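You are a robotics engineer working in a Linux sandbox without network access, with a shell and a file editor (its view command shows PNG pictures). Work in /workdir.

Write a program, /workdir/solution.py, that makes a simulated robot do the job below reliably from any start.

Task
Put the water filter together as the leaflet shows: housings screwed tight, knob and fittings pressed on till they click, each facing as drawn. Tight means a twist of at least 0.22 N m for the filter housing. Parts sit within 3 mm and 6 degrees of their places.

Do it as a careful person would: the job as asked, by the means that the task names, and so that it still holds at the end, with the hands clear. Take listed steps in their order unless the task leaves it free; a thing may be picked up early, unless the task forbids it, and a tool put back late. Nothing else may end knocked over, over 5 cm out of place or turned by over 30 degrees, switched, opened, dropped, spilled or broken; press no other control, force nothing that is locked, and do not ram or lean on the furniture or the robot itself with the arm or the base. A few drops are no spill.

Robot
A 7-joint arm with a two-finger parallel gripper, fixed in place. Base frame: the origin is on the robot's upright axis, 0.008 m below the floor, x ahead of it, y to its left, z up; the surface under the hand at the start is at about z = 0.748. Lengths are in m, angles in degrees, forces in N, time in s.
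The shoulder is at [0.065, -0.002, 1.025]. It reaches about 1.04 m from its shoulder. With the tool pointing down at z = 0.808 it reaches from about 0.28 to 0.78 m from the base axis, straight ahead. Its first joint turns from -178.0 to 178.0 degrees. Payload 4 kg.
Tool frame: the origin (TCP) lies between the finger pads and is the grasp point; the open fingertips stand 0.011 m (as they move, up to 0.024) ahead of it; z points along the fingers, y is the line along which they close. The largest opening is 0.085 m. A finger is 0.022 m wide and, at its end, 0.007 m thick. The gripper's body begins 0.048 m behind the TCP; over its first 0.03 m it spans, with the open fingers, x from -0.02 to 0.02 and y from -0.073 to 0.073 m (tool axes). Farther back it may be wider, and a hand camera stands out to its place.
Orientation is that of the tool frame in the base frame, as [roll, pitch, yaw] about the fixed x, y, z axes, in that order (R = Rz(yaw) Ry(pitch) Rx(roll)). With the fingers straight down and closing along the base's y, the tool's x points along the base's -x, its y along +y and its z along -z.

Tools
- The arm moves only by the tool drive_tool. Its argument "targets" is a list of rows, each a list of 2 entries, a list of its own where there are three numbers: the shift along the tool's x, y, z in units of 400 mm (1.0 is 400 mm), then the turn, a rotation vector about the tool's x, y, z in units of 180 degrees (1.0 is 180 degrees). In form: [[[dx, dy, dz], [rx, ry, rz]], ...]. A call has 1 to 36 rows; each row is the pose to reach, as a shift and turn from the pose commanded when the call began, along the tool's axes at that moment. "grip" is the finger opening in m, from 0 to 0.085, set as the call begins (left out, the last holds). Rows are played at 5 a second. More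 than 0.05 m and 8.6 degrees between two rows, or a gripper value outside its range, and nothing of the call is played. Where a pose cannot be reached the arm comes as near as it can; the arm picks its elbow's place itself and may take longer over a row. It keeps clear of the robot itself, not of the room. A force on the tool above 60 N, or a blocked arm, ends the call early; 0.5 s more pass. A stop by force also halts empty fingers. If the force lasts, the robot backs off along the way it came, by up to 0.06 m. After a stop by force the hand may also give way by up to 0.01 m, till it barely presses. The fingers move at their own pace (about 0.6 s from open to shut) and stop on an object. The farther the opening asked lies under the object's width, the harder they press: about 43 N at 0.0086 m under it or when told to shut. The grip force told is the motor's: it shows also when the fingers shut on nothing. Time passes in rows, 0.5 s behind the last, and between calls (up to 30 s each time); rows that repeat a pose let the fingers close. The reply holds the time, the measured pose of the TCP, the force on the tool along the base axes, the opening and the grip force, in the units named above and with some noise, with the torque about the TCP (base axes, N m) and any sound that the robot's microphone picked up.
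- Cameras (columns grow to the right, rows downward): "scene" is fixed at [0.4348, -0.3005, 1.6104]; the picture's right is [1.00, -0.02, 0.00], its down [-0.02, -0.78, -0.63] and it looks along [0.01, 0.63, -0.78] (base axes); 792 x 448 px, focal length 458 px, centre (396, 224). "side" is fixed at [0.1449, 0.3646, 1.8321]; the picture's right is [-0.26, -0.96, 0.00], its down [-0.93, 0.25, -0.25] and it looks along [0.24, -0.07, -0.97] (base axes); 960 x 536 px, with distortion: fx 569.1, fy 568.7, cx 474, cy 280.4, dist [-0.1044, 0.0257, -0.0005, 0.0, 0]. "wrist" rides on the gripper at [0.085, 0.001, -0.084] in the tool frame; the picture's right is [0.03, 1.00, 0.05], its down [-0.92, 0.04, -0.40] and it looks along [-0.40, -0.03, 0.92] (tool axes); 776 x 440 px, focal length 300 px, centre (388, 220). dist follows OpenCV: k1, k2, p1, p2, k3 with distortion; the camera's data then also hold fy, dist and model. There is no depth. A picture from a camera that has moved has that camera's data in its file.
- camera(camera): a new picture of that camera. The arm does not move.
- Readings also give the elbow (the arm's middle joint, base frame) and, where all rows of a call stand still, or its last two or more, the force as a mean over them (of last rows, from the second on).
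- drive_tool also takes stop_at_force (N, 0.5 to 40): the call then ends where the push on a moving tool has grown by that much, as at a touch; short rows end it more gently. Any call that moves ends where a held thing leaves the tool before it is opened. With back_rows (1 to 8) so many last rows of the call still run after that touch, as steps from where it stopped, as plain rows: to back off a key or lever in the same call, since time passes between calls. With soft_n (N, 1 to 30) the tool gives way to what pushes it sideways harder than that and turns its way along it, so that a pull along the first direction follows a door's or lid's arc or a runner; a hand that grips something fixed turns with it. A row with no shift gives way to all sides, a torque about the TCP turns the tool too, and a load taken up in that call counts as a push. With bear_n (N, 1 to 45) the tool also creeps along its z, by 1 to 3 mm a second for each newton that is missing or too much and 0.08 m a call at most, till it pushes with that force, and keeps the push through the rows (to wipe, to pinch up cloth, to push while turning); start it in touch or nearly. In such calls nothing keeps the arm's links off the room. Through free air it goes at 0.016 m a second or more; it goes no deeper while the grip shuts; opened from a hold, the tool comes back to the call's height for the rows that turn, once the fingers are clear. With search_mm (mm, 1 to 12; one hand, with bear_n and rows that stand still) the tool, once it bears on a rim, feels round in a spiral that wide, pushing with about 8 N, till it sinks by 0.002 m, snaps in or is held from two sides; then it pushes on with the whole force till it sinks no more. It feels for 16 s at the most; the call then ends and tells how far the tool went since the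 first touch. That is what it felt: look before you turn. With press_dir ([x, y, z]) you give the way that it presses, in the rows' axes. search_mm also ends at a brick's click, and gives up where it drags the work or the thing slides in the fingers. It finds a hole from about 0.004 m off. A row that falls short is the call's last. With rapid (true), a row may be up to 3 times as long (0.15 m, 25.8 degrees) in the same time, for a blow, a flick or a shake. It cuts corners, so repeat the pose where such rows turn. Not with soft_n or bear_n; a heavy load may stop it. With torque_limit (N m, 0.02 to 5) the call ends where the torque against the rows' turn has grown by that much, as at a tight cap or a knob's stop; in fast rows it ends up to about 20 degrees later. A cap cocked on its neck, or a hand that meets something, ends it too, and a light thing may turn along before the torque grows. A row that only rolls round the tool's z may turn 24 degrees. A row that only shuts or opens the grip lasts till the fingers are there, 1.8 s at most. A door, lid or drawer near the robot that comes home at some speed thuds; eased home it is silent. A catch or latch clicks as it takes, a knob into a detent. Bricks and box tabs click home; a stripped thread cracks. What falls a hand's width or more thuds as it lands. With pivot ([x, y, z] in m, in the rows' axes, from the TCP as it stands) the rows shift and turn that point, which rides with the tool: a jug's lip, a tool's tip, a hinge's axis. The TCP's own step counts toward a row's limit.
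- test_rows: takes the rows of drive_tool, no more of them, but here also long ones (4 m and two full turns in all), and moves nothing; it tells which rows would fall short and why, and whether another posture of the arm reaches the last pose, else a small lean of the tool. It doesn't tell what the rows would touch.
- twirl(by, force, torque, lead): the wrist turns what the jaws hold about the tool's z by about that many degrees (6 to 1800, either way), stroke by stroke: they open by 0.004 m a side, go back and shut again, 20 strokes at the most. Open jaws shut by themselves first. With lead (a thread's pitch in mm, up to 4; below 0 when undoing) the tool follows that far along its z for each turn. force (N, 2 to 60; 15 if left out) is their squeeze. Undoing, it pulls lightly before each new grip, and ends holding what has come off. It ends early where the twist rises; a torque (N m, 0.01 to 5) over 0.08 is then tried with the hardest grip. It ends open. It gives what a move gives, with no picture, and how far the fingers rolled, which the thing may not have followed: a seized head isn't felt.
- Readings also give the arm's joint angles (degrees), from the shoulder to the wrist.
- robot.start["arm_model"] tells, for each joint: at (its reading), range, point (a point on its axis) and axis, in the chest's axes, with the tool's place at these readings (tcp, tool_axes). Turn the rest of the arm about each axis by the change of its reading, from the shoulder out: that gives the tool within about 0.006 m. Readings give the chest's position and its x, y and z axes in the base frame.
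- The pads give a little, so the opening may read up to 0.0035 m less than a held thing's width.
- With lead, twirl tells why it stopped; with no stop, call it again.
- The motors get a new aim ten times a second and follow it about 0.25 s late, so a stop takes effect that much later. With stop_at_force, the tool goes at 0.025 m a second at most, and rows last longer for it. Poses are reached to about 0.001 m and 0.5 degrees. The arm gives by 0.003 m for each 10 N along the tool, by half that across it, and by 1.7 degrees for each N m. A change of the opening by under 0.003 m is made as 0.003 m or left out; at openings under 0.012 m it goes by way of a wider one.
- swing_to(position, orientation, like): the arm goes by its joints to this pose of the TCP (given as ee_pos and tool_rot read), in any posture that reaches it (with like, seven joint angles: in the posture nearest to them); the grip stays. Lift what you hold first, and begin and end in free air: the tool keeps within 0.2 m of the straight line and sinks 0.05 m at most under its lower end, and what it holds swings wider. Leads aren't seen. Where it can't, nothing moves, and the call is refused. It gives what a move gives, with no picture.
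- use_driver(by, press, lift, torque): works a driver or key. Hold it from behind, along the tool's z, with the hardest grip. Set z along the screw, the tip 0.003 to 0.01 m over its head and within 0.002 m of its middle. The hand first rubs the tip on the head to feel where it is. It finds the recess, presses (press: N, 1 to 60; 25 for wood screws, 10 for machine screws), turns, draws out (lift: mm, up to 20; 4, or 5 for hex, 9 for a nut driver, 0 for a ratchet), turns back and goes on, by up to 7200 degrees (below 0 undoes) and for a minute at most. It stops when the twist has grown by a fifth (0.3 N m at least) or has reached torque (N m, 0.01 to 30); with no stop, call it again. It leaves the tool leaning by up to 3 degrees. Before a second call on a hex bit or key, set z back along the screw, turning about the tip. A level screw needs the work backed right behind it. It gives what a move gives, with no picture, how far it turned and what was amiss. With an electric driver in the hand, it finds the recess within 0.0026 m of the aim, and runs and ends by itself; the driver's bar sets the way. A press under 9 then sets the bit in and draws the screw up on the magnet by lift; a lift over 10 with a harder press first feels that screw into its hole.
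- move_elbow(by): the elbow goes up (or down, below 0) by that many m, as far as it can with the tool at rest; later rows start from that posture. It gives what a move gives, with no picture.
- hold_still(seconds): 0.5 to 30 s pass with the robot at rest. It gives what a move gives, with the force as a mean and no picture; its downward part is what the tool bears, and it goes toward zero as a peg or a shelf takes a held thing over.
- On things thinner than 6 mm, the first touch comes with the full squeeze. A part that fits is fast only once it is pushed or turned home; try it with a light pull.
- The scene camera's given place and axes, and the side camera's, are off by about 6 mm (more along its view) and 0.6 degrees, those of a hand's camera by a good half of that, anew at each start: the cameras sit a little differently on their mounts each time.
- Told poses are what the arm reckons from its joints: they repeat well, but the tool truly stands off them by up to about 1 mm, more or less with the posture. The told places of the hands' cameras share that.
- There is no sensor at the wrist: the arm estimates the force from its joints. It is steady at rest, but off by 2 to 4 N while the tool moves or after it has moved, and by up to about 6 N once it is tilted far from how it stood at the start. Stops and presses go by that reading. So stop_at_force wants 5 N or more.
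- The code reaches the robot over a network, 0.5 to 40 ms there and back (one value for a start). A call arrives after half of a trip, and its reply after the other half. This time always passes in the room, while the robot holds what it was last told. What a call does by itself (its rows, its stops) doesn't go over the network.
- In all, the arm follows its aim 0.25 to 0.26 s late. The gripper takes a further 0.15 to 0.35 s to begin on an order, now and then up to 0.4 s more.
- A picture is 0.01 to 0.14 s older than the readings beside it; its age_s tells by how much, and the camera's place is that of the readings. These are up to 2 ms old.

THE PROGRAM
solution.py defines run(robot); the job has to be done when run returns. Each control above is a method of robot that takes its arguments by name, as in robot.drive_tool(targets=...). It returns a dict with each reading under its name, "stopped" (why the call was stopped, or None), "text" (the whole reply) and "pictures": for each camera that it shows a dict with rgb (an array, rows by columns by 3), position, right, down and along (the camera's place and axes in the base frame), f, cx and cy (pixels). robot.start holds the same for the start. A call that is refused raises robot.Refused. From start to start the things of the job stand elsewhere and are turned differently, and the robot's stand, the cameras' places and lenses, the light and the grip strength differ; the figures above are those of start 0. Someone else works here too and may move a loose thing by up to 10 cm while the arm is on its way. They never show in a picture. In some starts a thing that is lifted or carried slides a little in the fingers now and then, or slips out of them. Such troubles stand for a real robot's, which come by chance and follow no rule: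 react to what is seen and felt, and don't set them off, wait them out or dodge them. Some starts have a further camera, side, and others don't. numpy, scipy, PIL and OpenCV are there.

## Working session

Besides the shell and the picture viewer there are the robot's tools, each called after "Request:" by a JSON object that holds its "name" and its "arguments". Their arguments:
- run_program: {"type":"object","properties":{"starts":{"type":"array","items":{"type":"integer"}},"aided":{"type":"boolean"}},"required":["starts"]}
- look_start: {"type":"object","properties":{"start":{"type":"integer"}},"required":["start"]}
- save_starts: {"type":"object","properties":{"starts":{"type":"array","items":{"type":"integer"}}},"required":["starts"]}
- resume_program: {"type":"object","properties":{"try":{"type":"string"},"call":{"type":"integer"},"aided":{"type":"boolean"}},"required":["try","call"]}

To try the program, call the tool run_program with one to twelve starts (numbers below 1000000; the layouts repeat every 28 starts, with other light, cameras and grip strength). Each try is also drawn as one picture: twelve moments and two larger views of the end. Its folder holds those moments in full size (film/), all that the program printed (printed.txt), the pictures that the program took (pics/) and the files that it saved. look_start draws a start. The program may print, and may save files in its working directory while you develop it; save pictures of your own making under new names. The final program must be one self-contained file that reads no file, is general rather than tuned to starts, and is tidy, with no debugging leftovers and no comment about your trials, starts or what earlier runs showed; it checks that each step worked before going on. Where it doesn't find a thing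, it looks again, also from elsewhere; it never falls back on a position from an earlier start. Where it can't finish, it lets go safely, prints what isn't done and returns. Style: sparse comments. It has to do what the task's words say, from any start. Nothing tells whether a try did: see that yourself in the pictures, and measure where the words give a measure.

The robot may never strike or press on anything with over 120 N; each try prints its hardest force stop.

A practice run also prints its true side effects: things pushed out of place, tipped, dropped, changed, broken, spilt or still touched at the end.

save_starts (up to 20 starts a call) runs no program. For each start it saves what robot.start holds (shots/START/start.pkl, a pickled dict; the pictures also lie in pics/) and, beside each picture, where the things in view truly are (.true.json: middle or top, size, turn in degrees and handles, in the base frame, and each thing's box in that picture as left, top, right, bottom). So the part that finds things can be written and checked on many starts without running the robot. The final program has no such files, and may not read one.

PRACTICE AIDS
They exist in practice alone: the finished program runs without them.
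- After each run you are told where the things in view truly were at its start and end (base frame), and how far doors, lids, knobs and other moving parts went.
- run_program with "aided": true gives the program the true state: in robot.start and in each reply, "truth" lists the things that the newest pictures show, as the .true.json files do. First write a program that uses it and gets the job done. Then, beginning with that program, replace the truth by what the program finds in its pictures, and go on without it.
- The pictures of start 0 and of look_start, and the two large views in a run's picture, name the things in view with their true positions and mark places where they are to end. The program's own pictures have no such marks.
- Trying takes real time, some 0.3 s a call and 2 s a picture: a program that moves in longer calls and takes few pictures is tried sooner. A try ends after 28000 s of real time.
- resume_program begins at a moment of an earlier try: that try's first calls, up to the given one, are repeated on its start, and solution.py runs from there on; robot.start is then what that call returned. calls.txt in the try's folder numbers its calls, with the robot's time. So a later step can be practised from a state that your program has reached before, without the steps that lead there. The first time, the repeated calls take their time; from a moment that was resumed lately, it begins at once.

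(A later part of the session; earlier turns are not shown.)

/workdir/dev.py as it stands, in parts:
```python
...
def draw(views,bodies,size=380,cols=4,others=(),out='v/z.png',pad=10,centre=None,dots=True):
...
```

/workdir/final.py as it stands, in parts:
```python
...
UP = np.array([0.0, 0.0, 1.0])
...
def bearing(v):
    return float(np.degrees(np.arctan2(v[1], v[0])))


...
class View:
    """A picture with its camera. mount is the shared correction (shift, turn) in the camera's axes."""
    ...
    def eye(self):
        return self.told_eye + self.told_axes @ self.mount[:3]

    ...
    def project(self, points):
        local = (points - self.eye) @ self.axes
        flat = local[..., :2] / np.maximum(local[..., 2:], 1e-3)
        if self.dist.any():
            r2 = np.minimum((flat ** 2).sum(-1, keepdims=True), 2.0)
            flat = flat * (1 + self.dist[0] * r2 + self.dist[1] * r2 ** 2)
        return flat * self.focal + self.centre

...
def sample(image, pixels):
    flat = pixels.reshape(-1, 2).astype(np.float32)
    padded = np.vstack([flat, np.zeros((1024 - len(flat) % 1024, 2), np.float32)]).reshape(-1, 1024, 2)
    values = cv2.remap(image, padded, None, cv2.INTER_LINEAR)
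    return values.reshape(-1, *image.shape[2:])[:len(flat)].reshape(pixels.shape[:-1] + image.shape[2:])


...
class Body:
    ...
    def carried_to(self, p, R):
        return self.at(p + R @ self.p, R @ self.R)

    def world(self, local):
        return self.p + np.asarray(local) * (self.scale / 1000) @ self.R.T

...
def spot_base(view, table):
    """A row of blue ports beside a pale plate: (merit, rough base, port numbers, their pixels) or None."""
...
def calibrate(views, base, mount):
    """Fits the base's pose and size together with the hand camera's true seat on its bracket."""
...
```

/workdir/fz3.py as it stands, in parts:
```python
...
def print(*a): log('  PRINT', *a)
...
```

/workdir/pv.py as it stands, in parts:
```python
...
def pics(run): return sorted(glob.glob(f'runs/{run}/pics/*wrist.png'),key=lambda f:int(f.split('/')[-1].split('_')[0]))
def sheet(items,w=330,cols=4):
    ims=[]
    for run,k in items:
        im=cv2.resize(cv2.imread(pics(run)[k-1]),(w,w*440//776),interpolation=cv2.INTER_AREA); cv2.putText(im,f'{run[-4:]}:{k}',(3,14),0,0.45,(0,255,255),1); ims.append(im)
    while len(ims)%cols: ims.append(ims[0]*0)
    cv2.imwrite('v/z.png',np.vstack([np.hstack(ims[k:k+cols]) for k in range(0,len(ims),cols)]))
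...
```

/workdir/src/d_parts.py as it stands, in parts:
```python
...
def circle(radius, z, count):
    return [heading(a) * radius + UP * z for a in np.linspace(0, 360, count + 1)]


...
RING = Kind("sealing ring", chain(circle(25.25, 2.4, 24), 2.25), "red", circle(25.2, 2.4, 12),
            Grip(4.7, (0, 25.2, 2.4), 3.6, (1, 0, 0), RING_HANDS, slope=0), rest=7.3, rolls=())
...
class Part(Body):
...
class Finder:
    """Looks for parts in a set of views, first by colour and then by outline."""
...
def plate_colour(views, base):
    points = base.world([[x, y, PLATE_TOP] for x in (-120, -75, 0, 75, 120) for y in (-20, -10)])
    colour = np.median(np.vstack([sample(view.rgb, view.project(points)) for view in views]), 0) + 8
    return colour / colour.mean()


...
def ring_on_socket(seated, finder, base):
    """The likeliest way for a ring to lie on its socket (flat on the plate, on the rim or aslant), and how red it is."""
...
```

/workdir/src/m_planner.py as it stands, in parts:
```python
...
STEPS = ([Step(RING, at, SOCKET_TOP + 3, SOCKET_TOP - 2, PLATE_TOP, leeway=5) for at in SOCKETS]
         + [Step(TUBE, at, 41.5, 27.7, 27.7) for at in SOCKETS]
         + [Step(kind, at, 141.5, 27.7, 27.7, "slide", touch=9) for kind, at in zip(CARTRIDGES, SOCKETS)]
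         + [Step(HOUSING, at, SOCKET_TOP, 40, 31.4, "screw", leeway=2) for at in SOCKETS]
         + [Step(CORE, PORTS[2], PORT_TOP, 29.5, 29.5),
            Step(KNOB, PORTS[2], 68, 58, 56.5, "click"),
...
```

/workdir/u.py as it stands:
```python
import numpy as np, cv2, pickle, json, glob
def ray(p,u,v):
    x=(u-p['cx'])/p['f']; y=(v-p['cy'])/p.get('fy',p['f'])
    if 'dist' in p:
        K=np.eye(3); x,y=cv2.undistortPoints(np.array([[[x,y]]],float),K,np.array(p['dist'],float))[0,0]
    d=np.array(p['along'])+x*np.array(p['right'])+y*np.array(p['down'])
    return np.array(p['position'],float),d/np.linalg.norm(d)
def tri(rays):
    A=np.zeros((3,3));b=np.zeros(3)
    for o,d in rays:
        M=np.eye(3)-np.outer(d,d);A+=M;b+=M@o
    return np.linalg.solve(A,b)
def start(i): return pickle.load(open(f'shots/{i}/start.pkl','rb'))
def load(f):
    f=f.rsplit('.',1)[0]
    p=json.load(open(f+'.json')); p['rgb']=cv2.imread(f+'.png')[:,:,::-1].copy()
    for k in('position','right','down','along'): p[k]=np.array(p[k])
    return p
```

```bash
cd /workdir && cat pv.py rep.py rp.py; ls runs/052_start1052 | head; cat runs/052_start1052/printed.txt | head -40; ls runs/052_start1052/pics | head -10
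```

```text
import sys,glob,cv2,numpy as np
def pics(run): return sorted(glob.glob(f'runs/{run}/pics/*wrist.png'),key=lambda f:int(f.split('/')[-1].split('_')[0]))
def sheet(items,w=330,cols=4):
    ims=[]
    for run,k in items:
        im=cv2.resize(cv2.imread(pics(run)[k-1]),(w,w*440//776),interpolation=cv2.INTER_AREA); cv2.putText(im,f'{run[-4:]}:{k}',(3,14),0,0.45,(0,255,255),1); ims.append(im)
    while len(ims)%cols: ims.append(ims[0]*0)
    cv2.imwrite('v/z.png',np.vstack([np.hstack(ims[k:k+cols]) for k in range(0,len(ims),cols)]))
if __name__=='__main__':
    print(len(pics('052_start1052')),len(pics('051_start1045')),pics('052_start1052')[0])
    sheet([('052_start1052',k) for k in (29,30,31,32,33,34,37,38)]+[('051_start1045',k) for k in range(53,69)])
# rep.py RUN : one compact line for each start and step
import sys,glob,re
for d in sorted(glob.glob(f'runs/{sys.argv[1]}*'),key=lambda d:int(d.split('start')[1])):
    L=open(d+'/log.txt').read().split('\n'); steps=[]; head=[]
    for l in L:
        if re.match(r'[a-z ]+ [\d.]+ call \d+',l): steps.append([l])
        elif steps: steps[-1].append(l)
        else: head.append(l)
    print('##',d[5:],head[0][:48] if head else '',open(d+'/printed.txt').read().strip().replace('\n',' | ')[-260:])
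    out=[]
    for s in steps:
        g=lambda k:[l.strip() for l in s if l.strip().startswith(k)]
        w=s[0].split(); o=(w[0][:3] if 'cartr' in s[0] else w[-4][:3])+'@'+w[-1]
        n=len(g('down')); o+=' d%d'%n if n>1 else ''
        if g('ring push'): o+=' push%d'%(len(g('ring push'))//2)
        if g('push'): o+=' F'+','.join(l.split(' F ')[1].split()[2].split('.')[0]+('c' if 'snap' in l else '') for l in g('push'))
        t=[l.split() for l in s if re.match(r' +\d+ T ',l)]
        if t: o+=' %s°'%t[-1][0]+(' '+g('twist')[-1][6:] if g('twist') else '')
        o+=''.join(' s'+'/'.join(l.split()[2:]) for l in g('slide'))+''.join(' sq'+l.split()[1] for l in g('square'))+''.join(' '+l for l in g('tube') if float(l.split()[1])<.65)+''.join(' '+l for l in g('HEARD'))
        q=[float(l.split()[-1]) for l in g('look')]
        if q and min(q)<.62: o+=' look%.2f'%min(q)
        for c in g('check'):
            v=[float(x) for x in re.split('[,/]',c.split()[2])]; q=float(c.split()[-1])
            if q<.5 or max(map(abs,v[:3]))>2.2 or max(map(abs,v[3:]))>2.5: o+=' ['+c[6:]+']'
        if g('truth') and g('check'):
            t=g('truth')[-1]; tilt=int(t.split('tilt')[1].split()[0])
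            if tilt>1 or w[-4] in('housing','elbow','gauge','core'): o+=' {'+('y'+t.split('yaw')[1].split()[0]+' ' if w[-4] in('elbow','gauge') else '')+('t%d '%tilt if tilt else '')+'z'+t.split('[')[-1].split()[0]+'}'
        o+=''.join(' !'+l[7:] for l in g('MISHAP'))+' DOUBT'*len(g('DOUBT'))+' refused'*len(g('refused'))
        if ' ' in o: out.append(o)
    print('; '.join(out))
import sys,glob,re
for d in sorted(glob.glob(f'runs/{sys.argv[1]}*')):
    out=[]
    for l in open(d+'/log.txt'):
        w=l.split()
        if not w: continue
        if l[0]!=' ' and ' call ' in l: out.append([l.split(' call')[0].split()[-2][:4]+'@'+w[-1]]); nd=0
        elif not out: continue
        elif w[0]=='DROP': out[-1].append('v')
        elif w[0]=='plan':
            t=float(re.findall(r' t([\d.]+)',l)[0]); hand=re.findall(r'\(.*?\)',l)
            if t>6 or float(w[1])>4 or len(hand)>3: out[-1].append('[%s t%d %s%s]'%(w[1],t,hand[0].replace(' ','')[1:-1],' aside'*(len(hand)>3)))
        elif w[0] in('MISHAP','FAILURE') and w[1]!='dropped': out[-1].append('!'+' '.join(w[1:]).replace('it ','').replace('the ','')+'!'*(w[0]=='FAILURE'))
        elif w[0]=='gone': out[-1].append('gone:'+','.join(x[:7] for x in re.findall(r"\('([a-z ]+)'",l)))
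        elif w[0]=='HEARD' and ('thud' not in l or len(sys.argv)>2): out[-1].append(' '.join(w[2:]))
        elif w[0]=='down':
            nd+=1
            if nd>2: out[-1]=[x for x in out[-1] if not re.fullmatch(r'd\d+',x)]+['d%d'%nd]
        elif w[:2]==['ring','push']: out[-1].append('p')
        elif w[0]=='grip' and out[-1][0][:4]=='ring' and float(w[w.index('w')+1])<5.5: out[-1].append('w'+w[w.index('w')+1])
        elif w[:2]==['on','top']: out[-1].append('top')
    print('##',d[5:],'; '.join(' '.join(o) for o in out if o[1:] not in ([],['v'])))
    print('  ',[l.strip()[:110] for l in open(d+'/printed.txt') if l[:3] in('The','Sto') or 'Error' in l])
calls.txt
film
film.png
pics
printed.txt
solution.py
sealing ring: it missed its socket
sealing ring: it missed its socket
sealing ring: it missed its socket
sealing ring: it missed its socket
sealing ring: it missed its socket
sealing ring: it missed its socket
sealing ring: it missed its socket
sealing ring: it missed its socket
sealing ring: it missed its socket
sealing ring: it missed its socket
sealing ring: it missed its socket
sealing ring: it missed its socket
sealing ring: it missed its socket
sealing ring: it missed its socket
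sealing ring: it missed its socket
sealing ring: it missed its socket
sealing ring: it missed its socket
sealing ring: it missed its socket
sealing ring: it missed its socket
sealing ring: it missed its socket
Stopped: the sealing ring couldn't be put on. Not done: sealing ring, core tube, core tube, core tube, white cartridge, black cartridge, orange cartridge, filter housing, filter housing, filter housing, valve core, knob, hose elbow, pressure gauge, spout.
000_scene.json
000_scene.png
000_side.json
000_side.png
000_wrist.json
000_wrist.png
002_wrist.json
002_wrist.png
004_wrist.json
004_wrist.png
```

```bash
cd /workdir && python - <<'E'
from pv import *
P=pics('052_start1052'); print(len(P))
for k in range(20,46): print(k,P[k-1].split('/')[-1],end='; ')
sheet([('052_start1052',k) for k in (22,23,33,34,35,36,37,38,39)],w=620,cols=3)
E
sed -n 1,3p runs/052_start1052/calls.txt | cut -c1-200; cat mk.sh clean.py; cat src/x_dbg.py
```

```text
230
20 071_wrist.png; 21 073_wrist.png; 22 077_wrist.png; 23 080_wrist.png; 24 089_wrist.png; 25 093_wrist.png; 26 095_wrist.png; 27 097_wrist.png; 28 104_wrist.png; 29 106_wrist.png; 30 111_wrist.png; 31 113_wrist.png; 32 121_wrist.png; 33 125_wrist.png; 34 131_wrist.png; 35 134_wrist.png; 36 146_wrist.png; 37 148_wrist.png; 38 153_wrist.png; 39 156_wrist.png; 40 159_wrist.png; 41 162_wrist.png; 42 165_wrist.png; 43 167_wrist.png; 44 169_wrist.png; 45 174_wrist.png; 1 1.6 s drive_tool
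2 1.6 s camera
3 3.0 s drive_tool
cat src/[a-x]_*.py $1 > solution.py
# builds the final file: src without the debugging statements
import ast,glob,re
s=''.join(open(f).read() for f in sorted(glob.glob('src/[a-w]_*.py')))
DBG={'log','say','tru','keep'}
def dbg(n):
    if isinstance(n,ast.Expr) and isinstance(n.value,ast.Call) and isinstance(n.value.func,ast.Name) and n.value.func.id in DBG: return True
    return isinstance(n,ast.If) and not n.orelse and all(map(dbg,n.body))
drop=set()
for n in ast.walk(ast.parse(s)):
    if isinstance(n,ast.stmt) and dbg(n): drop|=set(range(n.lineno,n.end_lineno+1))
s='\n'.join(l for i,l in enumerate(s.split('\n'),1) if i not in drop)
s=re.sub(r'        fit = (fit_ring\(held.*)\n        return fit\n',r'        return \1\n',s)
assert not re.search(r'\b(log|say|tru|keep|show|rel|calls)\(',s.replace('np.log(','')), re.findall(r'.*\b(?:log|say|tru|keep|show|rel|calls)\(.*',s.replace('np.log(',''))
assert '.tag' not in s and '_C[' not in s
ast.parse(s)
open('solution.py','w').write(s); open('final.py','w').write(s)
print(len(s.split('\n')),'lines; longest',max(map(len,s.split('\n'))))

import pickle, time
_N = [0]
np.set_printoptions(suppress=True, legacy='1.25')
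def log(*a):
    with open('log.txt', 'a') as f: f.write(' '.join(map(str, a)) + '\n')
def say(a, tag=''):
    r = a.reply
    skip = ('t:', 'ee_pos', 'tool_rot', 'force:', 'torque:', 'grip_width', 'finger_force', 'joint angles', 'elbow', 'chest', 'joints allow', 'mean force')
    extra = [l.replace('the force on the tool changed by as much as was asked','touch').split('; the commanded')[0][:150] for l in r['text'].split('\n') if not l.startswith(skip)]
    log(tag, 'e', *((a.p - a.aim_p) * 1000).round(1), 'F', *r['force'], 'w', round(r['grip_width'] * 1000, 1), r['finger_force'], *extra)
def rel(a, b):
    return '%.1f,%.1f,%.1f/%.1f,%.1f,%.1f' % (*((a.p - b.p) * 1000), *Rotation.from_matrix(a.R @ b.R.T).as_rotvec(degrees=True))
def show(p):
    return '(%.0f,%.0f,%.1f y%d t%.1f)' % (*(p.p * 1000), bearing(p.R[:, 0]), np.degrees(np.arccos(min(1, p.R[2, 2]))))
def tru(c, part):
    n = {'white cartridge': 'white se', 'black cartridge': 'black ca', 'orange cartridge': 'orange c'}.get(part.kind.name, part.kind.name[:8])
    l = [t for t in _T[0] if t['name'][:8] == n]
    if l:
        t = min(l, key=lambda t: np.linalg.norm(np.array(t['centre'][:2]) - part.p[:2]))
        log('   truth', c.base.local(np.array(t['centre'])).round(1)[:2], 'yaw', round(wrap(t['yaw'] - bearing(c.base.R[:, 0])), 1), 'tilt', t['tilt'], ((np.array(t['foot_top_z']) - c.table) * 1000 / c.base.scale).round(1))
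_T = [[]]; _C = [0]
def calls(job):
    with open('state%d.pkl' % _C[0], 'wb') as f:
        pack = lambda l: [(p.kind.name, p.p, p.R) for p in l]; c = job.cell
        pickle.dump(dict(boards=[(b.p, b.R) for b in c.boards], last=job.last_seen, holders=c.holders, mount=c.mount, base=(c.base.p, c.base.R, c.base.scale), white=c.white, loose=pack(c.loose), fitted=pack(c.fitted), todo=[STEPS.index(s) for s in job.todo]), f)
    return _C[0]
class Counting:
    def __init__(s, robot):
        s.r = robot; s.start = dict(robot.start); s.Refused = robot.Refused
        if 'START' in globals():
            import base64; s.start = pickle.loads(base64.b64decode(START)); s.start['pictures']['wrist']['rgb'] = np.zeros((440, 776, 3), np.uint8)
    def __getattr__(s, name):
        def call(**k):
            _C[0] += 1; out = getattr(s.r, name)(**k); _T[0] = out.get('truth') or _T[0]
            for l in out['text'].split('\n'):
                if 'heard' in l and 'snap' not in l: log('  HEARD', l, _C[0])
            return out
        return call
_run = run
def run(robot):
    r = Counting(robot)
    with open('start.pkl', 'wb') as f: pickle.dump(dict(r.start, pictures={'wrist': {k: v for k, v in r.start['pictures']['wrist'].items() if k != 'rgb'}}), f)
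    _run(r)
_look = Cell.look
def look(self):
    v = _look(self); _N[0] += 1
    with open('hands.pkl', 'ab') as f: pickle.dump((v.hand, self.mount.copy(), self.base and (self.base.p, self.base.R, self.base.scale)), f)
    v.tag = _N[0]
    return v
Cell.look = look
def restore(job, blob):
    import base64
    s = pickle.loads(base64.b64decode(blob)); c = job.cell; K = {k.name: k for k in SEARCH_ORDER}
    c.mount[:] = s['mount']; c.base = Body(PORT_SHAPES + SOCKET_SHAPES, *s['base']); c.table = c.base.p[2]; c.white = s['white']
    c.loose, c.fitted = ([Part(K[n], p, R, c.base.scale) for n, p, R in s[k]] for k in ('loose', 'fitted'))
    c.holders = s['holders'] if 'holders' in s else np.vstack([p.world(RAIL_POINTS if p.kind is RING else PEG_POINTS) for p in (Part(K[n], p, R, c.base.scale) for n, p, R in pickle.loads(base64.b64decode(FIRST))['loose'])])
    c.boards = [Body([], p, R, c.base.scale) for p, R in s.get('boards', [])]; job.last_seen = s.get('last'); job.todo = job.todo[-s['todo']:] if isinstance(s['todo'], int) else [STEPS[i] for i in s['todo']]; a = job.arm; a.note(job.robot.hold_still(seconds=0.5)); a.aim_p, a.aim_R = a.p, a.R
def keep(tag, p):
    with open('keep.pkl', 'ab') as f: pickle.dump((tag, _N[0], p.kind.name, p.p, p.R), f)
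```

View /workdir/v/z.png

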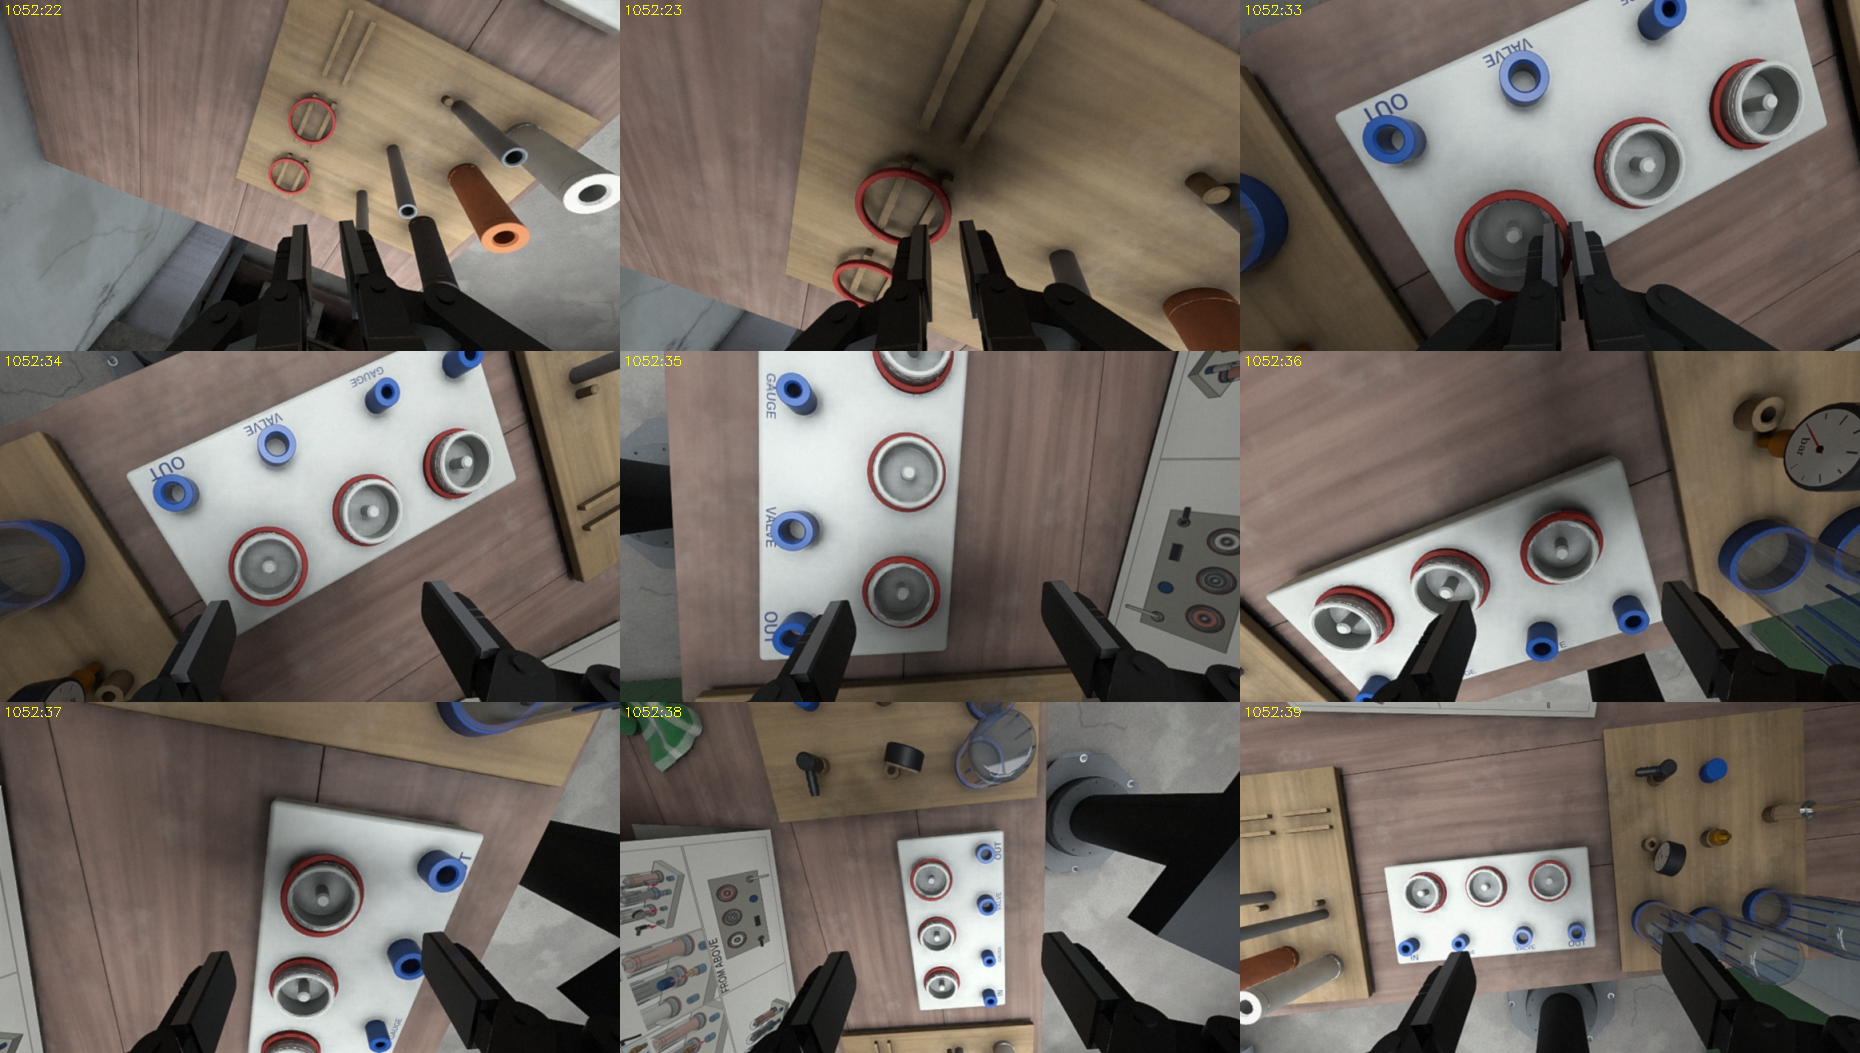

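```bash
cd /workdir && cat src/m_job.py | head -330
```

```text
WORK_RADIUS = 0.5


class Failure(Exception):
    """The job can't go on."""


class Mishap(Exception):
    """This attempt at a step went wrong."""


class Cell:
    """The arm, its camera and what is known of the things on the table."""

    def __init__(self, robot):
        self.robot = robot
        self.arm = arm = Arm(robot)
        self.mount = np.zeros(6)
        self.first_view = View(robot.start["pictures"]["wrist"], self.mount, (arm.p, arm.R, arm.width))
        self.eye_in_tool = (self.first_view.eye - arm.p) @ arm.R
        self.gaze_in_tool = self.first_view.axes[:, 2] @ arm.R
        self.table = 0.745
        self.base = None
        self.white = np.ones(3)
        self.loose = []
        self.phantoms = []  # parts that weren't there on a closer look
        self.fitted = []    # in the base's frame
        self.boards = []
        self.holders = np.zeros((0, 3))     # points on the boards' rails and pegs

    def on_base(self, part):
        return part.carried_to(self.base.p, self.base.R)

    @property
    def mounted(self):
        return [self.on_base(part) for part in self.fitted]

    @property
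    def levels(self):
        """The heights of the table, the boards and the base's plate."""
        return self.table + np.array([0, BOARD_TOP, PLATE_TOP]) * self.base.scale / 1000

    def ground(self, part):
        """The level that a part is on, and the points of the holders and rims round it."""
        floor = self.levels[self.levels < part.skin[:, 2].min() + 0.004].max(initial=self.table)
        points = np.vstack([self.holders] + [board.world(RIM_POINTS) for board in self.boards if floor == self.table])
        return floor, points[np.linalg.norm(points - part.middle, axis=1) < 0.12]

    def support(self, point, margin):
        """The highest level within so many mm of a point."""
        tops = [(board, BOARD_HALF, 1) for board in self.boards] + [(self.base, PLATE_HALF, 2)]
        return self.levels[max(level * (np.abs(top.local(point)[:2]) < half + margin).all() for top, half, level in tops)]

    def cloud(self, without=None, with_base=False):
        base = [surface_points(self.base), self.base.world(PLATE_POINTS)] if with_base else [self.base.p]
        return np.vstack([part.skin for part in self.loose + self.mounted if part is not without] + base)

    def blocking(self, body, within=0.15):
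        """What may stand between the camera and this body."""
        return [part.hull for part in self.loose + self.mounted
                if part is not body and part.kind is not RING and np.linalg.norm(part.p - body.p) < within]

    def overhang(self, point):
        """How far a point is outside the work area, beyond which there may be walls."""
        off = np.zeros(3) if self.base is None else (point - self.base.p) * [1, 1, 0]
        return off * (1 - WORK_RADIUS / max(np.linalg.norm(off), WORK_RADIUS))

    def look(self):
        arm = self.arm
        return View(self.robot.camera(camera="wrist")["pictures"]["wrist"], self.mount, (arm.p, arm.R, arm.width))

    def look_at(self, target, turn, lean, height):
        """A picture of target with the TCP that high over the table; turn counts from straight outwards."""
        kin = self.arm.kin
        outwards = kin.azimuth(target)
        for tip in (0, 8, 16, 24, 32, 40):
            R = rotvec(heading(outwards - 90) * np.radians(tip)) @ tool_down(outwards + turn, lean)
            gaze, offset = R @ self.gaze_in_tool, R @ self.eye_in_tool
            p = target + gaze * (self.table + height + offset[2] - target[2]) / gaze[2] - offset
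            p = p - max(self.overhang(p + offset), self.overhang(p - 0.31 * R[:, 2]), key=np.linalg.norm)
            if kin.posture(p, R) is not None:
                self.arm.travel(p, R)
                return self.look()
        return None

    def find_base(self):
        fixed = [View(picture) for name, picture in self.robot.start["pictures"].items() if name != "wrist"]
        hints = sorted(filter(None, (spot_base(v, self.table) for v in fixed + [self.first_view])), key=first, reverse=True)
        places = [hint[1].p for hint in hints] + [heading(a) * 0.58 + UP * self.table for a in (45, 10, 80, -25, 115)]
        for place in places:
            view = self.look_at(place, 140, 0, 0.25)
            found = view and spot_base(view, self.table)
            if not found:
                continue
            middle = found[1].world([0, -15, 35])
            views = [view] + [self.look_at(middle, *pose) for pose in
                              ((150, 20, 0.2), (70, -10, 0.18), (-10, 0, 0.18), (-90, 15, 0.19), (-150, -12, 0.18))]
            base, quality = calibrate([v for v in views if v], found[1], self.mount)
            log('base', base.p.round(4), round(bearing(base.R[:, 0]), 2), round(base.scale, 4), round(quality, 2), (self.mount * 1000).round(1))
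            if quality > 0.6:
                self.base, self.table, self.white = base, base.p[2], plate_colour([v for v in views if v], base)
                return
            self.mount[:] = 0
        raise Failure("the filter base wasn't found")

    def track_base(self, views, pivot, spread, carried, search=False):
        """Keeps the base's place up to date; says whether it was seen."""
        def fit(guess):
            hiding = [part.carried_to(guess.p, guess.R).hull for part in self.fitted if part.kind is not RING] + carried
            return fit_edges(lambda x: guess.turned(rot_z(x[2]), guess.world(pivot), [x[0], x[1], 0]), spread, views,
                             (5, 3, 2, 1.5), hiding)

        base = Part(BASE, self.base.p, self.base.R, self.base.scale)
        fits = [fit(base)]
        if search and fits[0][1] < 0.7:
            poses = [(rot_z(turn) @ base.R, self.table) for turn in range(-45, 46, 3)]
            fits += [fit(guess) for guess in Finder(views, self.white, base.scale).find(BASE, poses, base.p, 0.14, tries=5)[:3]]
        seen, quality = max(fits, key=lambda each: each[1])
        log('   base', views[0].tag, (1000 * (seen.world(pivot) - base.world(pivot)))[:2].round(1), round(bearing(seen.R[:, 0]) - bearing(base.R[:, 0]), 1), round(quality, 2), self.arm.q[[2, 6]])
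        if quality > 0.5:
            self.base = self.base.at(seen.p, seen.R)
        return quality > 0.5

    def scan(self, centre, twist=0):
        views = [self.look_at(centre, turn + twist, lean, 0.27) for turn, lean in ((-90, -5), (0, -18), (80, -5), (140, 0))]
        return Finder([view for view in views if view], self.white, self.base.scale)

    def clear_spot(self):
        """The barest patch of table behind the base."""
        finder, patch = self.scan(self.base.world([0, 160, 0])), grid(0.07, 0.003)
        spots = [self.base.world([x, y, 0]) for x in range(-80, 81, 20) for y in (150, 170)]
        log('   clutter', np.round([finder.clutter(spot + patch) for spot in spots], 3))
        return min(spots, key=lambda spot: finder.clutter(spot + patch) + 0.2 * np.linalg.norm(spot - self.base.p))

    def in_sight(self, part, view):
        """The share of its outline that nothing hides."""
        return len(match_edges(view, part, 1, self.blocking(part))[0]) / (len(part.outline(view)[0]) + 10)

    def forget_moved(self, views, centre, radius):
        """Strikes off the parts near centre that aren't where they were; says whether there were any."""
        def is_gone(part):
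            return sum(self.in_sight(part, view) for view in views) > 0.6 and fit_part(part, views, self.blocking(part))[1] < 0.3

        gone = [part for part in self.loose if np.linalg.norm((part.p - centre)[:2]) < radius and is_gone(part)]
        if gone: log('   gone', [(part.kind.name, show(part)) for part in gone])
        self.loose = [part for part in self.loose if part not in gone]
        return bool(gone)

    def note_part(self, part, finder, on_holder):
        if part.kind is GAUGE and not dial_in_front(part, finder.views):
            part = part.spun(180)
        if part.lying:
            gripped = np.abs(part.local(part.skin)[:, 2] - part.ways_to_take()[0][1].grip.point[2]) < 14
            gap = min(part.skin[gripped, 2].min() - self.levels, key=abs)
            part = part.at(part.p - UP * gap * (gap < 0.003 and abs(part.R[2, 2]) < 0.09), part.R)
        if on_holder and part.kind is RING:
            rails = find_rails(part, finder)
            log('     rails', rel(rails, part))
            part = part.spun(bearing(rails.R[:, 0]) - bearing(part.R[:, 0]))
            self.holders = np.vstack([self.holders, rails.world(RAIL_POINTS)])
        elif on_holder and (part.kind.collar or part.kind is TUBE):
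            self.holders = np.vstack([self.holders, part.world(circle(part.kind.collar or 5, 12, 12))])
        log('    ', show(part))
        self.loose.append(part)

    @property
    def footprint(self):
        return [(self.base.world([x, 0, 0]), 0.09) for x in (-85, 0, 85)]

    def on_boards(self, kind, finder, centre, radius, taken):
        poses = standing_poses(kind, self.base.world(UP * (BOARD_TOP + kind.rest))[2])
        return finder.find(kind, poses, centre, radius, taken + self.footprint)[:5]

    def astray(self, step, finder, centre, radius, taken):
        """Candidates for a part that stands or lies anywhere, its seat included."""
        base, kind = self.base, step.kind
        in_seat = [pose for z in np.arange(step.seat, step.mouth + 1, 3) for pose in standing_poses(kind, base.world(UP * z)[2])]
        parts = finder.find(kind, in_seat, base.world(step.at), 0.006)
        taken = taken + [(port, 0.018 if kind.colour == "blue" else 0.012) for port in base.world(PORTS)]
        if not kind.collar:
            parts += finder.find(kind, [pose for z in self.levels for pose in standing_poses(kind, z)], centre, radius, taken)[:4]
        for left_out in (taken, taken + self.footprint) if kind.rolls else []:
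            parts += finder.find_fallen(kind, self.levels, centre, radius, left_out)
        return parts

    def can_rest(self, part):
        """Whether anything known would hold a part up like that."""
        lowest = part.skin[part.skin[:, 2].argmin()]
        low, high = self.support(lowest, -30), self.support(lowest, 30)
        if not self.boards or (high == self.levels[2] and lowest[2] > high - 0.004):
            return True
        in_collar = np.linalg.norm((self.holders - part.p)[:, :2], axis=1).min(initial=1) < 0.015
        return low - 0.007 < lowest[2] < high + 0.011 and (part.lying or in_collar or not part.kind.collar)

    def trust(self, part, stray):
        """The base's ports and grey edges can pass for a stray part, and so can whatever did before."""
        middle = self.base.local(part.middle)
        in_plate = (np.abs(middle) < (*PLATE_HALF, PLATE_TOP)).all()
        to_port = np.linalg.norm((PORTS - middle)[:, :2], axis=1).min()
        is_port = part.kind.colour == "blue" and middle[2] < PORT_TOP and to_port < 12
        in_housing = any(other.kind is HOUSING and part.overlaps(other) for other in self.mounted)
        if in_plate or is_port or in_housing or np.linalg.norm(self.overhang(part.middle)) > 0.04:
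            return 0.0
        at_base = part.lying and part.kind.colour in COLOURLESS and (np.abs(middle[:2]) < PLATE_HALF + 12).all()
        letdowns = sum((other.kind, other.lying) == (part.kind, part.lying) and np.linalg.norm(other.middle - part.middle) < 0.04
                       for other in self.phantoms)
        return (0.4 if at_base else 1) * (0.6 if stray and not self.can_rest(part) else 1) * 0.6 ** letdowns

    def survey(self, centres, steps, radius=0.24, twist=0, strays=False):
        """Looks round these places for the parts that the steps still lack."""
        finders = [(self.scan(centre, twist), centre) for centre in centres]
        for finder, centre in finders:
            self.forget_moved(finder.views, centre, 0.16)
        for kind in SEARCH_ORDER:
            its_steps = [step for step in steps if step.kind is kind]
            wanted = len(its_steps) - sum(part.kind is kind for part in self.loose)
            if wanted <= 0:
                continue
            hits, taken = [], [(part.p, part.radius + 0.003) for part in self.loose + self.mounted if not part.lying]
            for finder, centre in finders:
                found = self.on_boards(kind, finder, centre, radius, taken)
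                found += self.astray(its_steps[0], finder, centre, radius, taken) if strays else []
                for score, part in (finder.refine(part, self.blocking(part)) for part in found):
                    hits.append((score * self.trust(part, strays), part, finder))
            log(' ', kind.name, sorted([round(float(hit[0]), 2) for hit in hits])[::-1][:wanted + 2], finders[-1][0].views[-1].tag)
            for score, part, finder in sorted(hits, key=first, reverse=True):
                least = 0.17 if part.lying or kind in (TUBE, ELBOW, GAUGE) else 0.12
                if wanted and score > least and not any(part.overlaps(other) for other in self.loose):
                    self.note_part(part, finder, not strays)
                    wanted -= 1
        for finder, centre in finders if not self.boards else []:
            feet = [part.p for part in self.loose if np.linalg.norm(part.p - centre) < 0.26] or [centre]
            self.boards.append(find_board(np.r_[np.mean(feet, 0)[:2], self.levels[1]], finder))
```

```bash
cd /workdir && cat dev.py | head -60; sed -n 1,75p src/b_vision.py; cat runs/052_start1052/pics/146_wrist.json
```

```text
import glob,json,pickle,time,sys
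for _f in sorted(glob.glob('/workdir/src/[a-w]_*.py')): exec(compile(open(_f).read(),_f,'exec'))
import u
np.set_printoptions(suppress=True,linewidth=170)
def wviews(run,mount=None,width=0.085):
    fs=sorted(glob.glob(f'/workdir/runs/{run}*/pics/*wrist.png')); out=[]
    st=int(fs[0].split('start')[1].split('/')[0]); s=u.start(st)
    v0=View(s['pictures']['wrist']); R0=Rotation.from_euler('xyz',s['tool_rot'],degrees=True).as_matrix()
    for f in fs:
        v=View(u.load(f),mount); R=v.told_axes@v0.told_axes.T@R0
        v.hand=(v.told_eye-R@R0.T@(v0.told_eye-s['ee_pos']),R,width); out.append(v)
    return out
def draw(views,bodies,size=380,cols=4,others=(),out='v/z.png',pad=10,centre=None,dots=True):
    ims=[]
    for k,v in enumerate(views):
        bs=bodies[k] if isinstance(bodies[0],list) else bodies
        px=np.vstack([v.project(b.world(b.outline(v,others)[0])) for b in bs]); ok=sample(v.clear,px)>0.99
        q=px[(px[:,0]>0)&(px[:,0]<v.rgb.shape[1])&(px[:,1]>0)&(px[:,1]<v.rgb.shape[0])]
        if len(q)==0: q=px
        lo,hi=q.min(0)-pad,q.max(0)+pad; s=size/(hi-lo).max(); c=(lo+hi)/2
        M=np.array([[-s,0,size/2+s*c[0]],[0,-s,size/2+s*c[1]]])
        im=cv2.warpAffine((255*(v.rgb[:,:,::-1]/255)**0.8).astype(np.uint8),M,(size,size),flags=cv2.INTER_CUBIC)
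        if dots:
            for p,o in zip(px@M[:,:2].T+M[:,2],ok):
                if abs(p).max()<2000: cv2.circle(im,tuple((p*16).astype(int).tolist()),12,(0,255,0) if o else (255,0,255),-1,cv2.LINE_AA,4)
        cv2.putText(im,str(getattr(v,'tag',k)),(3,14),0,0.45,(0,255,255),1); ims.append(im)
    cols=min(cols,len(ims))
    while len(ims)%cols: ims.append(ims[0]*0)
    cv2.imwrite(out,np.vstack([np.hstack(ims[k:k+cols]) for k in range(0,len(ims),cols)]))
def attach(shape,pts):
    idx=np.full(len(pts),-1); T=np.zeros(len(pts)); H=np.zeros(len(pts),bool); N=np.zeros((len(pts),3))
    for k,(a,b,ra,rb,bore,e) in enumerate(shape):
        if not e: continue
        t=(pts-a)@(b-a)/((b-a)@(b-a)); d=pts-a-t[:,None]*(b-a); off=np.linalg.norm(d,axis=1)
        for h,r in ((0,ra+(rb-ra)*t),(1,bore)):
            m=(abs(off-r)<1e-4)&(t>-1e-6)&(t<1+1e-6)&(idx<0)
            idx[m]=k;T[m]=t[m];H[m]=h;N[m]=d[m]/(off[m,None]+1e-9)
    assert (idx>=0).all()
    def f(shape):
        A=np.array([r[0] for r in shape])[idx];B=np.array([r[1] for r in shape])[idx];R=np.array([r[2:5] for r in shape])[idx]
        return A+(B-A)*T[:,None]+N*np.where(H,R[:,2],R[:,0]+(R[:,1]-R[:,0])*T)[:,None]
    return f
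def bundle(make,g,views,mount,free,reaches,fit_mount=True,per_view=0,others=()):
    """g: dict of params; free: dict name->sigma"""
    names=list(free); sig=np.array([free[n] for n in names]); g0=dict(g); m0=mount.copy()
    ms=np.array([.004]*3+[.007]*3)*(1 if fit_mount else 1e-6); eyes=[v.told_eye.copy() for v in views]
    x=np.zeros(len(names)+6+(3*len(views) if per_view else 0))
    def setup(y):
        for n,s,k in zip(names,sig,y): g[n]=g0[n]+s*k
        mount[:]=m0+y[len(names):len(names)+6]*ms
        if per_view:
            for v,e,d in zip(views,eyes,y[len(names)+6:].reshape(-1,3)): v.told_eye=e+d*per_view
        return make(g)
    for reach in reaches:
        b=setup(x); M=[match_edges(v,b,reach,others) for v in views]; w=np.concatenate([m[3] for m in M]); F=[attach(b.shape,m[0]) for m in M]
        def res(y):
            b=setup(y); e=np.concatenate([edge_errors(v,b,(f(b.shape),)+m[1:]) for v,m,f in zip(views,M,F)]); s=.25*reach
            return np.r_[np.sign(e)*s*np.sqrt(np.log1p((e/s)**2))*w,y]
        x=least_squares(res,x,method='lm',xtol=1e-4,ftol=1e-4).x
    b=setup(x)


GAMMA = 1.7


def fingertip_reach(width):
    """How far the fingertips stand ahead of the TCP at this opening."""
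    return float(np.interp(width, [0, 0.02, 0.04, 0.06, 0.085], [0.0243, 0.0238, 0.0218, 0.0182, 0.011]))


def box_corners(x, y, z):
    return np.array([[i, j, k] for i in x for j in y for k in z], float)


def finger_boxes(width):
    tip, half = fingertip_reach(width), width / 2
    boxes = [box_corners((-0.0125, 0.0125), (half - 0.001, half + 0.009), (tip - 0.04, tip + 0.001)),
             box_corners((-0.0125, 0.0125), (half, half + 0.02), (tip - 0.04, tip - 0.012)),
             box_corners((-0.021, 0.021), (0, half + 0.05), (-0.06, tip - 0.04))]
    return boxes + [box * [1, -1, 1] for box in boxes]


class View:
    """A picture with its camera. mount is the shared correction (shift, turn) in the camera's axes."""

    def __init__(self, picture, mount=None, hand=None):
        self.raw = picture["rgb"]
        self.told_eye = np.array(picture["position"], float)
        u, _, vt = np.linalg.svd(np.array([picture[k] for k in ("right", "down", "along")]).T)
        self.told_axes = u @ vt
        self.focal = np.array([picture["f"], picture.get("fy", picture["f"])])
        self.centre = np.array([picture["cx"], picture["cy"]]) - 0.5
        self.dist = np.array(picture.get("dist", np.zeros(5)), float)
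        self.mount = np.zeros(6) if mount is None else mount
        self.hand = hand

    @property
    def rgb(self):
        return self.raw.astype(np.float32)

    @property
    def eye(self):
        return self.told_eye + self.told_axes @ self.mount[:3]

    @property
    def axes(self):
        return self.told_axes @ rotvec(self.mount[3:])

    def project(self, points):
        local = (points - self.eye) @ self.axes
        flat = local[..., :2] / np.maximum(local[..., 2:], 1e-3)
        if self.dist.any():
            r2 = np.minimum((flat ** 2).sum(-1, keepdims=True), 2.0)
            flat = flat * (1 + self.dist[0] * r2 + self.dist[1] * r2 ** 2)
        return flat * self.focal + self.centre

    def rays(self, pixels):
        flat = (np.asarray(pixels, float) - self.centre) / self.focal
        if self.dist.any():
            flat = cv2.undistortPoints(flat.reshape(-1, 1, 2), np.eye(3), self.dist).reshape(flat.shape)
        return unit(np.concatenate([flat, np.ones_like(flat[..., :1])], -1) @ self.axes.T)

    def on_plane(self, pixels, z):
        rays = self.rays(pixels)
        return self.eye + rays * (z - self.eye[2]) / np.minimum(rays[..., 2:], -1e-3)

    @cached_property
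    def clear(self):
        """1 where the picture isn't covered by the fingers."""
        mask = np.zeros(self.raw.shape[:2], np.uint8)
        mask[3:-3, 3:-3] = 1
        if self.hand:
            p, R, width = self.hand
            for box in finger_boxes(width):
                cv2.fillConvexPoly(mask, cv2.convexHull(self.project(p + box @ R.T).astype(np.int32)), 0)
{"position": [0.5947, 0.2912, 0.9215], "right": [0.1569, -0.9876, 0.0063], "down": [-0.9135, -0.1428, 0.381], "along": [-0.3753, -0.0655, -0.9246], "f": 318.6, "cx": 388.0, "cy": 220.0, "age_s": 0.018}
```

```bash
cd /workdir && cat > r52.py <<'E'
from dev import *
import pv
def log(*a): print(*a)
P=pv.pics('052_start1052')
mount=np.zeros(6)
v0=View(u.load(P[0]))
R0=Rotation.from_euler('xyz',[-180,0,-180],degrees=True).as_matrix()
def mk(k,w=0.085):
    v=View(u.load(P[k-1]),mount); R=v.told_axes@v0.told_axes.T@R0
    v.hand=(v.told_eye-R@np.array([0.085,0.001,-0.084]),R,w); v.tag=k; return v
vs=[mk(k) for k in range(2,8)]
f=spot_base(vs[0],0.745)
base,q=calibrate(vs,f[1],mount); print(q,base.p,base.scale)
white=plate_colour(vs,base); print(white)
pickle.dump((base.p,base.R,base.scale,white,mount),open('r52.pkl','wb'))
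for si,ks in ((0,(20,21)),(1,(28,29)),(2,(34,35)),(2,(36,37)),(2,(43,44))):
    st=STEPS[si]
    seated=Part(RING,(st.at+UP*st.seat)*base.scale/1000,np.eye(3),base.scale).carried_to(base.p,base.R)
    F=Finder([mk(k) for k in ks],white,base.scale)
    r,ring=ring_on_socket(seated,F,base)
    print(ks,round(r,2),ring is seated,(ring.p-seated.p)*1000,np.degrees(np.arccos(ring.R[2,2])),bearing(ring.R[:,2]))
    for v in F.views:
        rgb=(cv2.GaussianBlur(v.rgb,(0,0),1.0)+8)/white
        red,yel=np.log(rgb[...,0]/rgb[...,1]),np.log(rgb[...,1]/rgb[...,2])
        print('   ',sample((red-.3*yel).astype(np.float32),v.project(ring.world(circle(25.25,2.2,24)))).round(1))
    if ks==(36,37): draw(F.views+[mk(43),mk(44)],[ring],size=420)
E
python r52.py
```

```text
0.8290969899665552 [0.45089403 0.32948635 0.73403389] 1.0218691009220324
[0.98495466 1.0102229  1.0048225 ]
(20, 21) 1.0 True [0. 0. 0.] 0.0 0.0
    [ 0.  -0.  -0.  -0.  -0.  -0.  -0.  -0.  -0.  -0.   0.3  0.8  0.8  0.8  0.8  0.8  0.8  0.8  0.8  0.8  0.8  0.8  0.8  0.6  0. ]
    [-0.  -0.  -0.  -0.   0.1  0.3  0.7  0.8  0.8  0.8  0.8  0.8  0.8  0.7  0.7  0.8  0.7  0.7  0.6  0.2  0.  -0.  -0.  -0.  -0. ]
(28, 29) 0.88 True [0. 0. 0.] 0.0 0.0
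    [-0.  -0.  -0.  -0.  -0.  -0.  -0.  -0.  -0.   0.3  0.9  0.9  0.9  0.8  0.8  0.8  0.8  0.8  0.6  0.4  0.2  0.3  0.4 -0.  -0. ]
    [-0.  -0.  -0.  -0.  -0.   0.   0.6  0.8  0.8  0.9  0.8  0.8  0.8  0.8  0.8  0.8  0.6  0.5  0.5  0.2 -0.  -0.  -0.  -0.  -0. ]
(34, 35) 0.86 False [-0.13088872  0.48848334  6.44521717] 12.999999999999996 -75.0
    [ 0.  -0.   0.   0.   0.1  0.3  0.8  0.9  0.8  0.7  0.6  0.6  0.6  0.7  0.7  0.7  0.7  0.8  0.8  0.8  0.8  0.8  0.5  0.2  0. ]
    [-0.  -0.  -0.  -0.   0.   0.2  0.7  0.9  0.9  0.9  0.9  0.9  0.9  0.9  0.9  0.7  0.6  0.4  0.3  0.4  0.6  0.2  0.  -0.  -0. ]
(36, 37) 0.52 True [0. 0. 0.] 0.0 0.0
    [ 0.3  0.8  0.9  0.7  0.1  0.  -0.   0.  -0.  -0.  -0.   0.   0.7  0.8  0.  -0.  -0.  -0.  -0.  -0.  -0.  -0.  -0.   0.   0.3]
    [ 0.7  0.8  0.9  0.8  0.7  0.6  0.6  0.7  0.8  0.8  0.3  0.  -0.  -0.  -0.  -0.  -0.  -0.  -0.   0.   0.2  0.3  0.2  0.4  0.7]
(43, 44) 0.44 True [0. 0. 0.] 0.0 0.0
    [ 0.   0.6  0.9  0.9  0.4  0.  -0.  -0.  -0.  -0.  -0.   0.   0.3  0.8  0.5  0.  -0.  -0.  -0.   0.  -0.  -0.  -0.  -0.   0. ]
    [ 0.7  0.8  0.8  0.8  0.6  0.3  0.3  0.4  0.8  0.9  0.7  0.2  0.  -0.  -0.  -0.  -0.  -0.  -0.   0.   0.1  0.1  0.1  0.3  0.7]
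```

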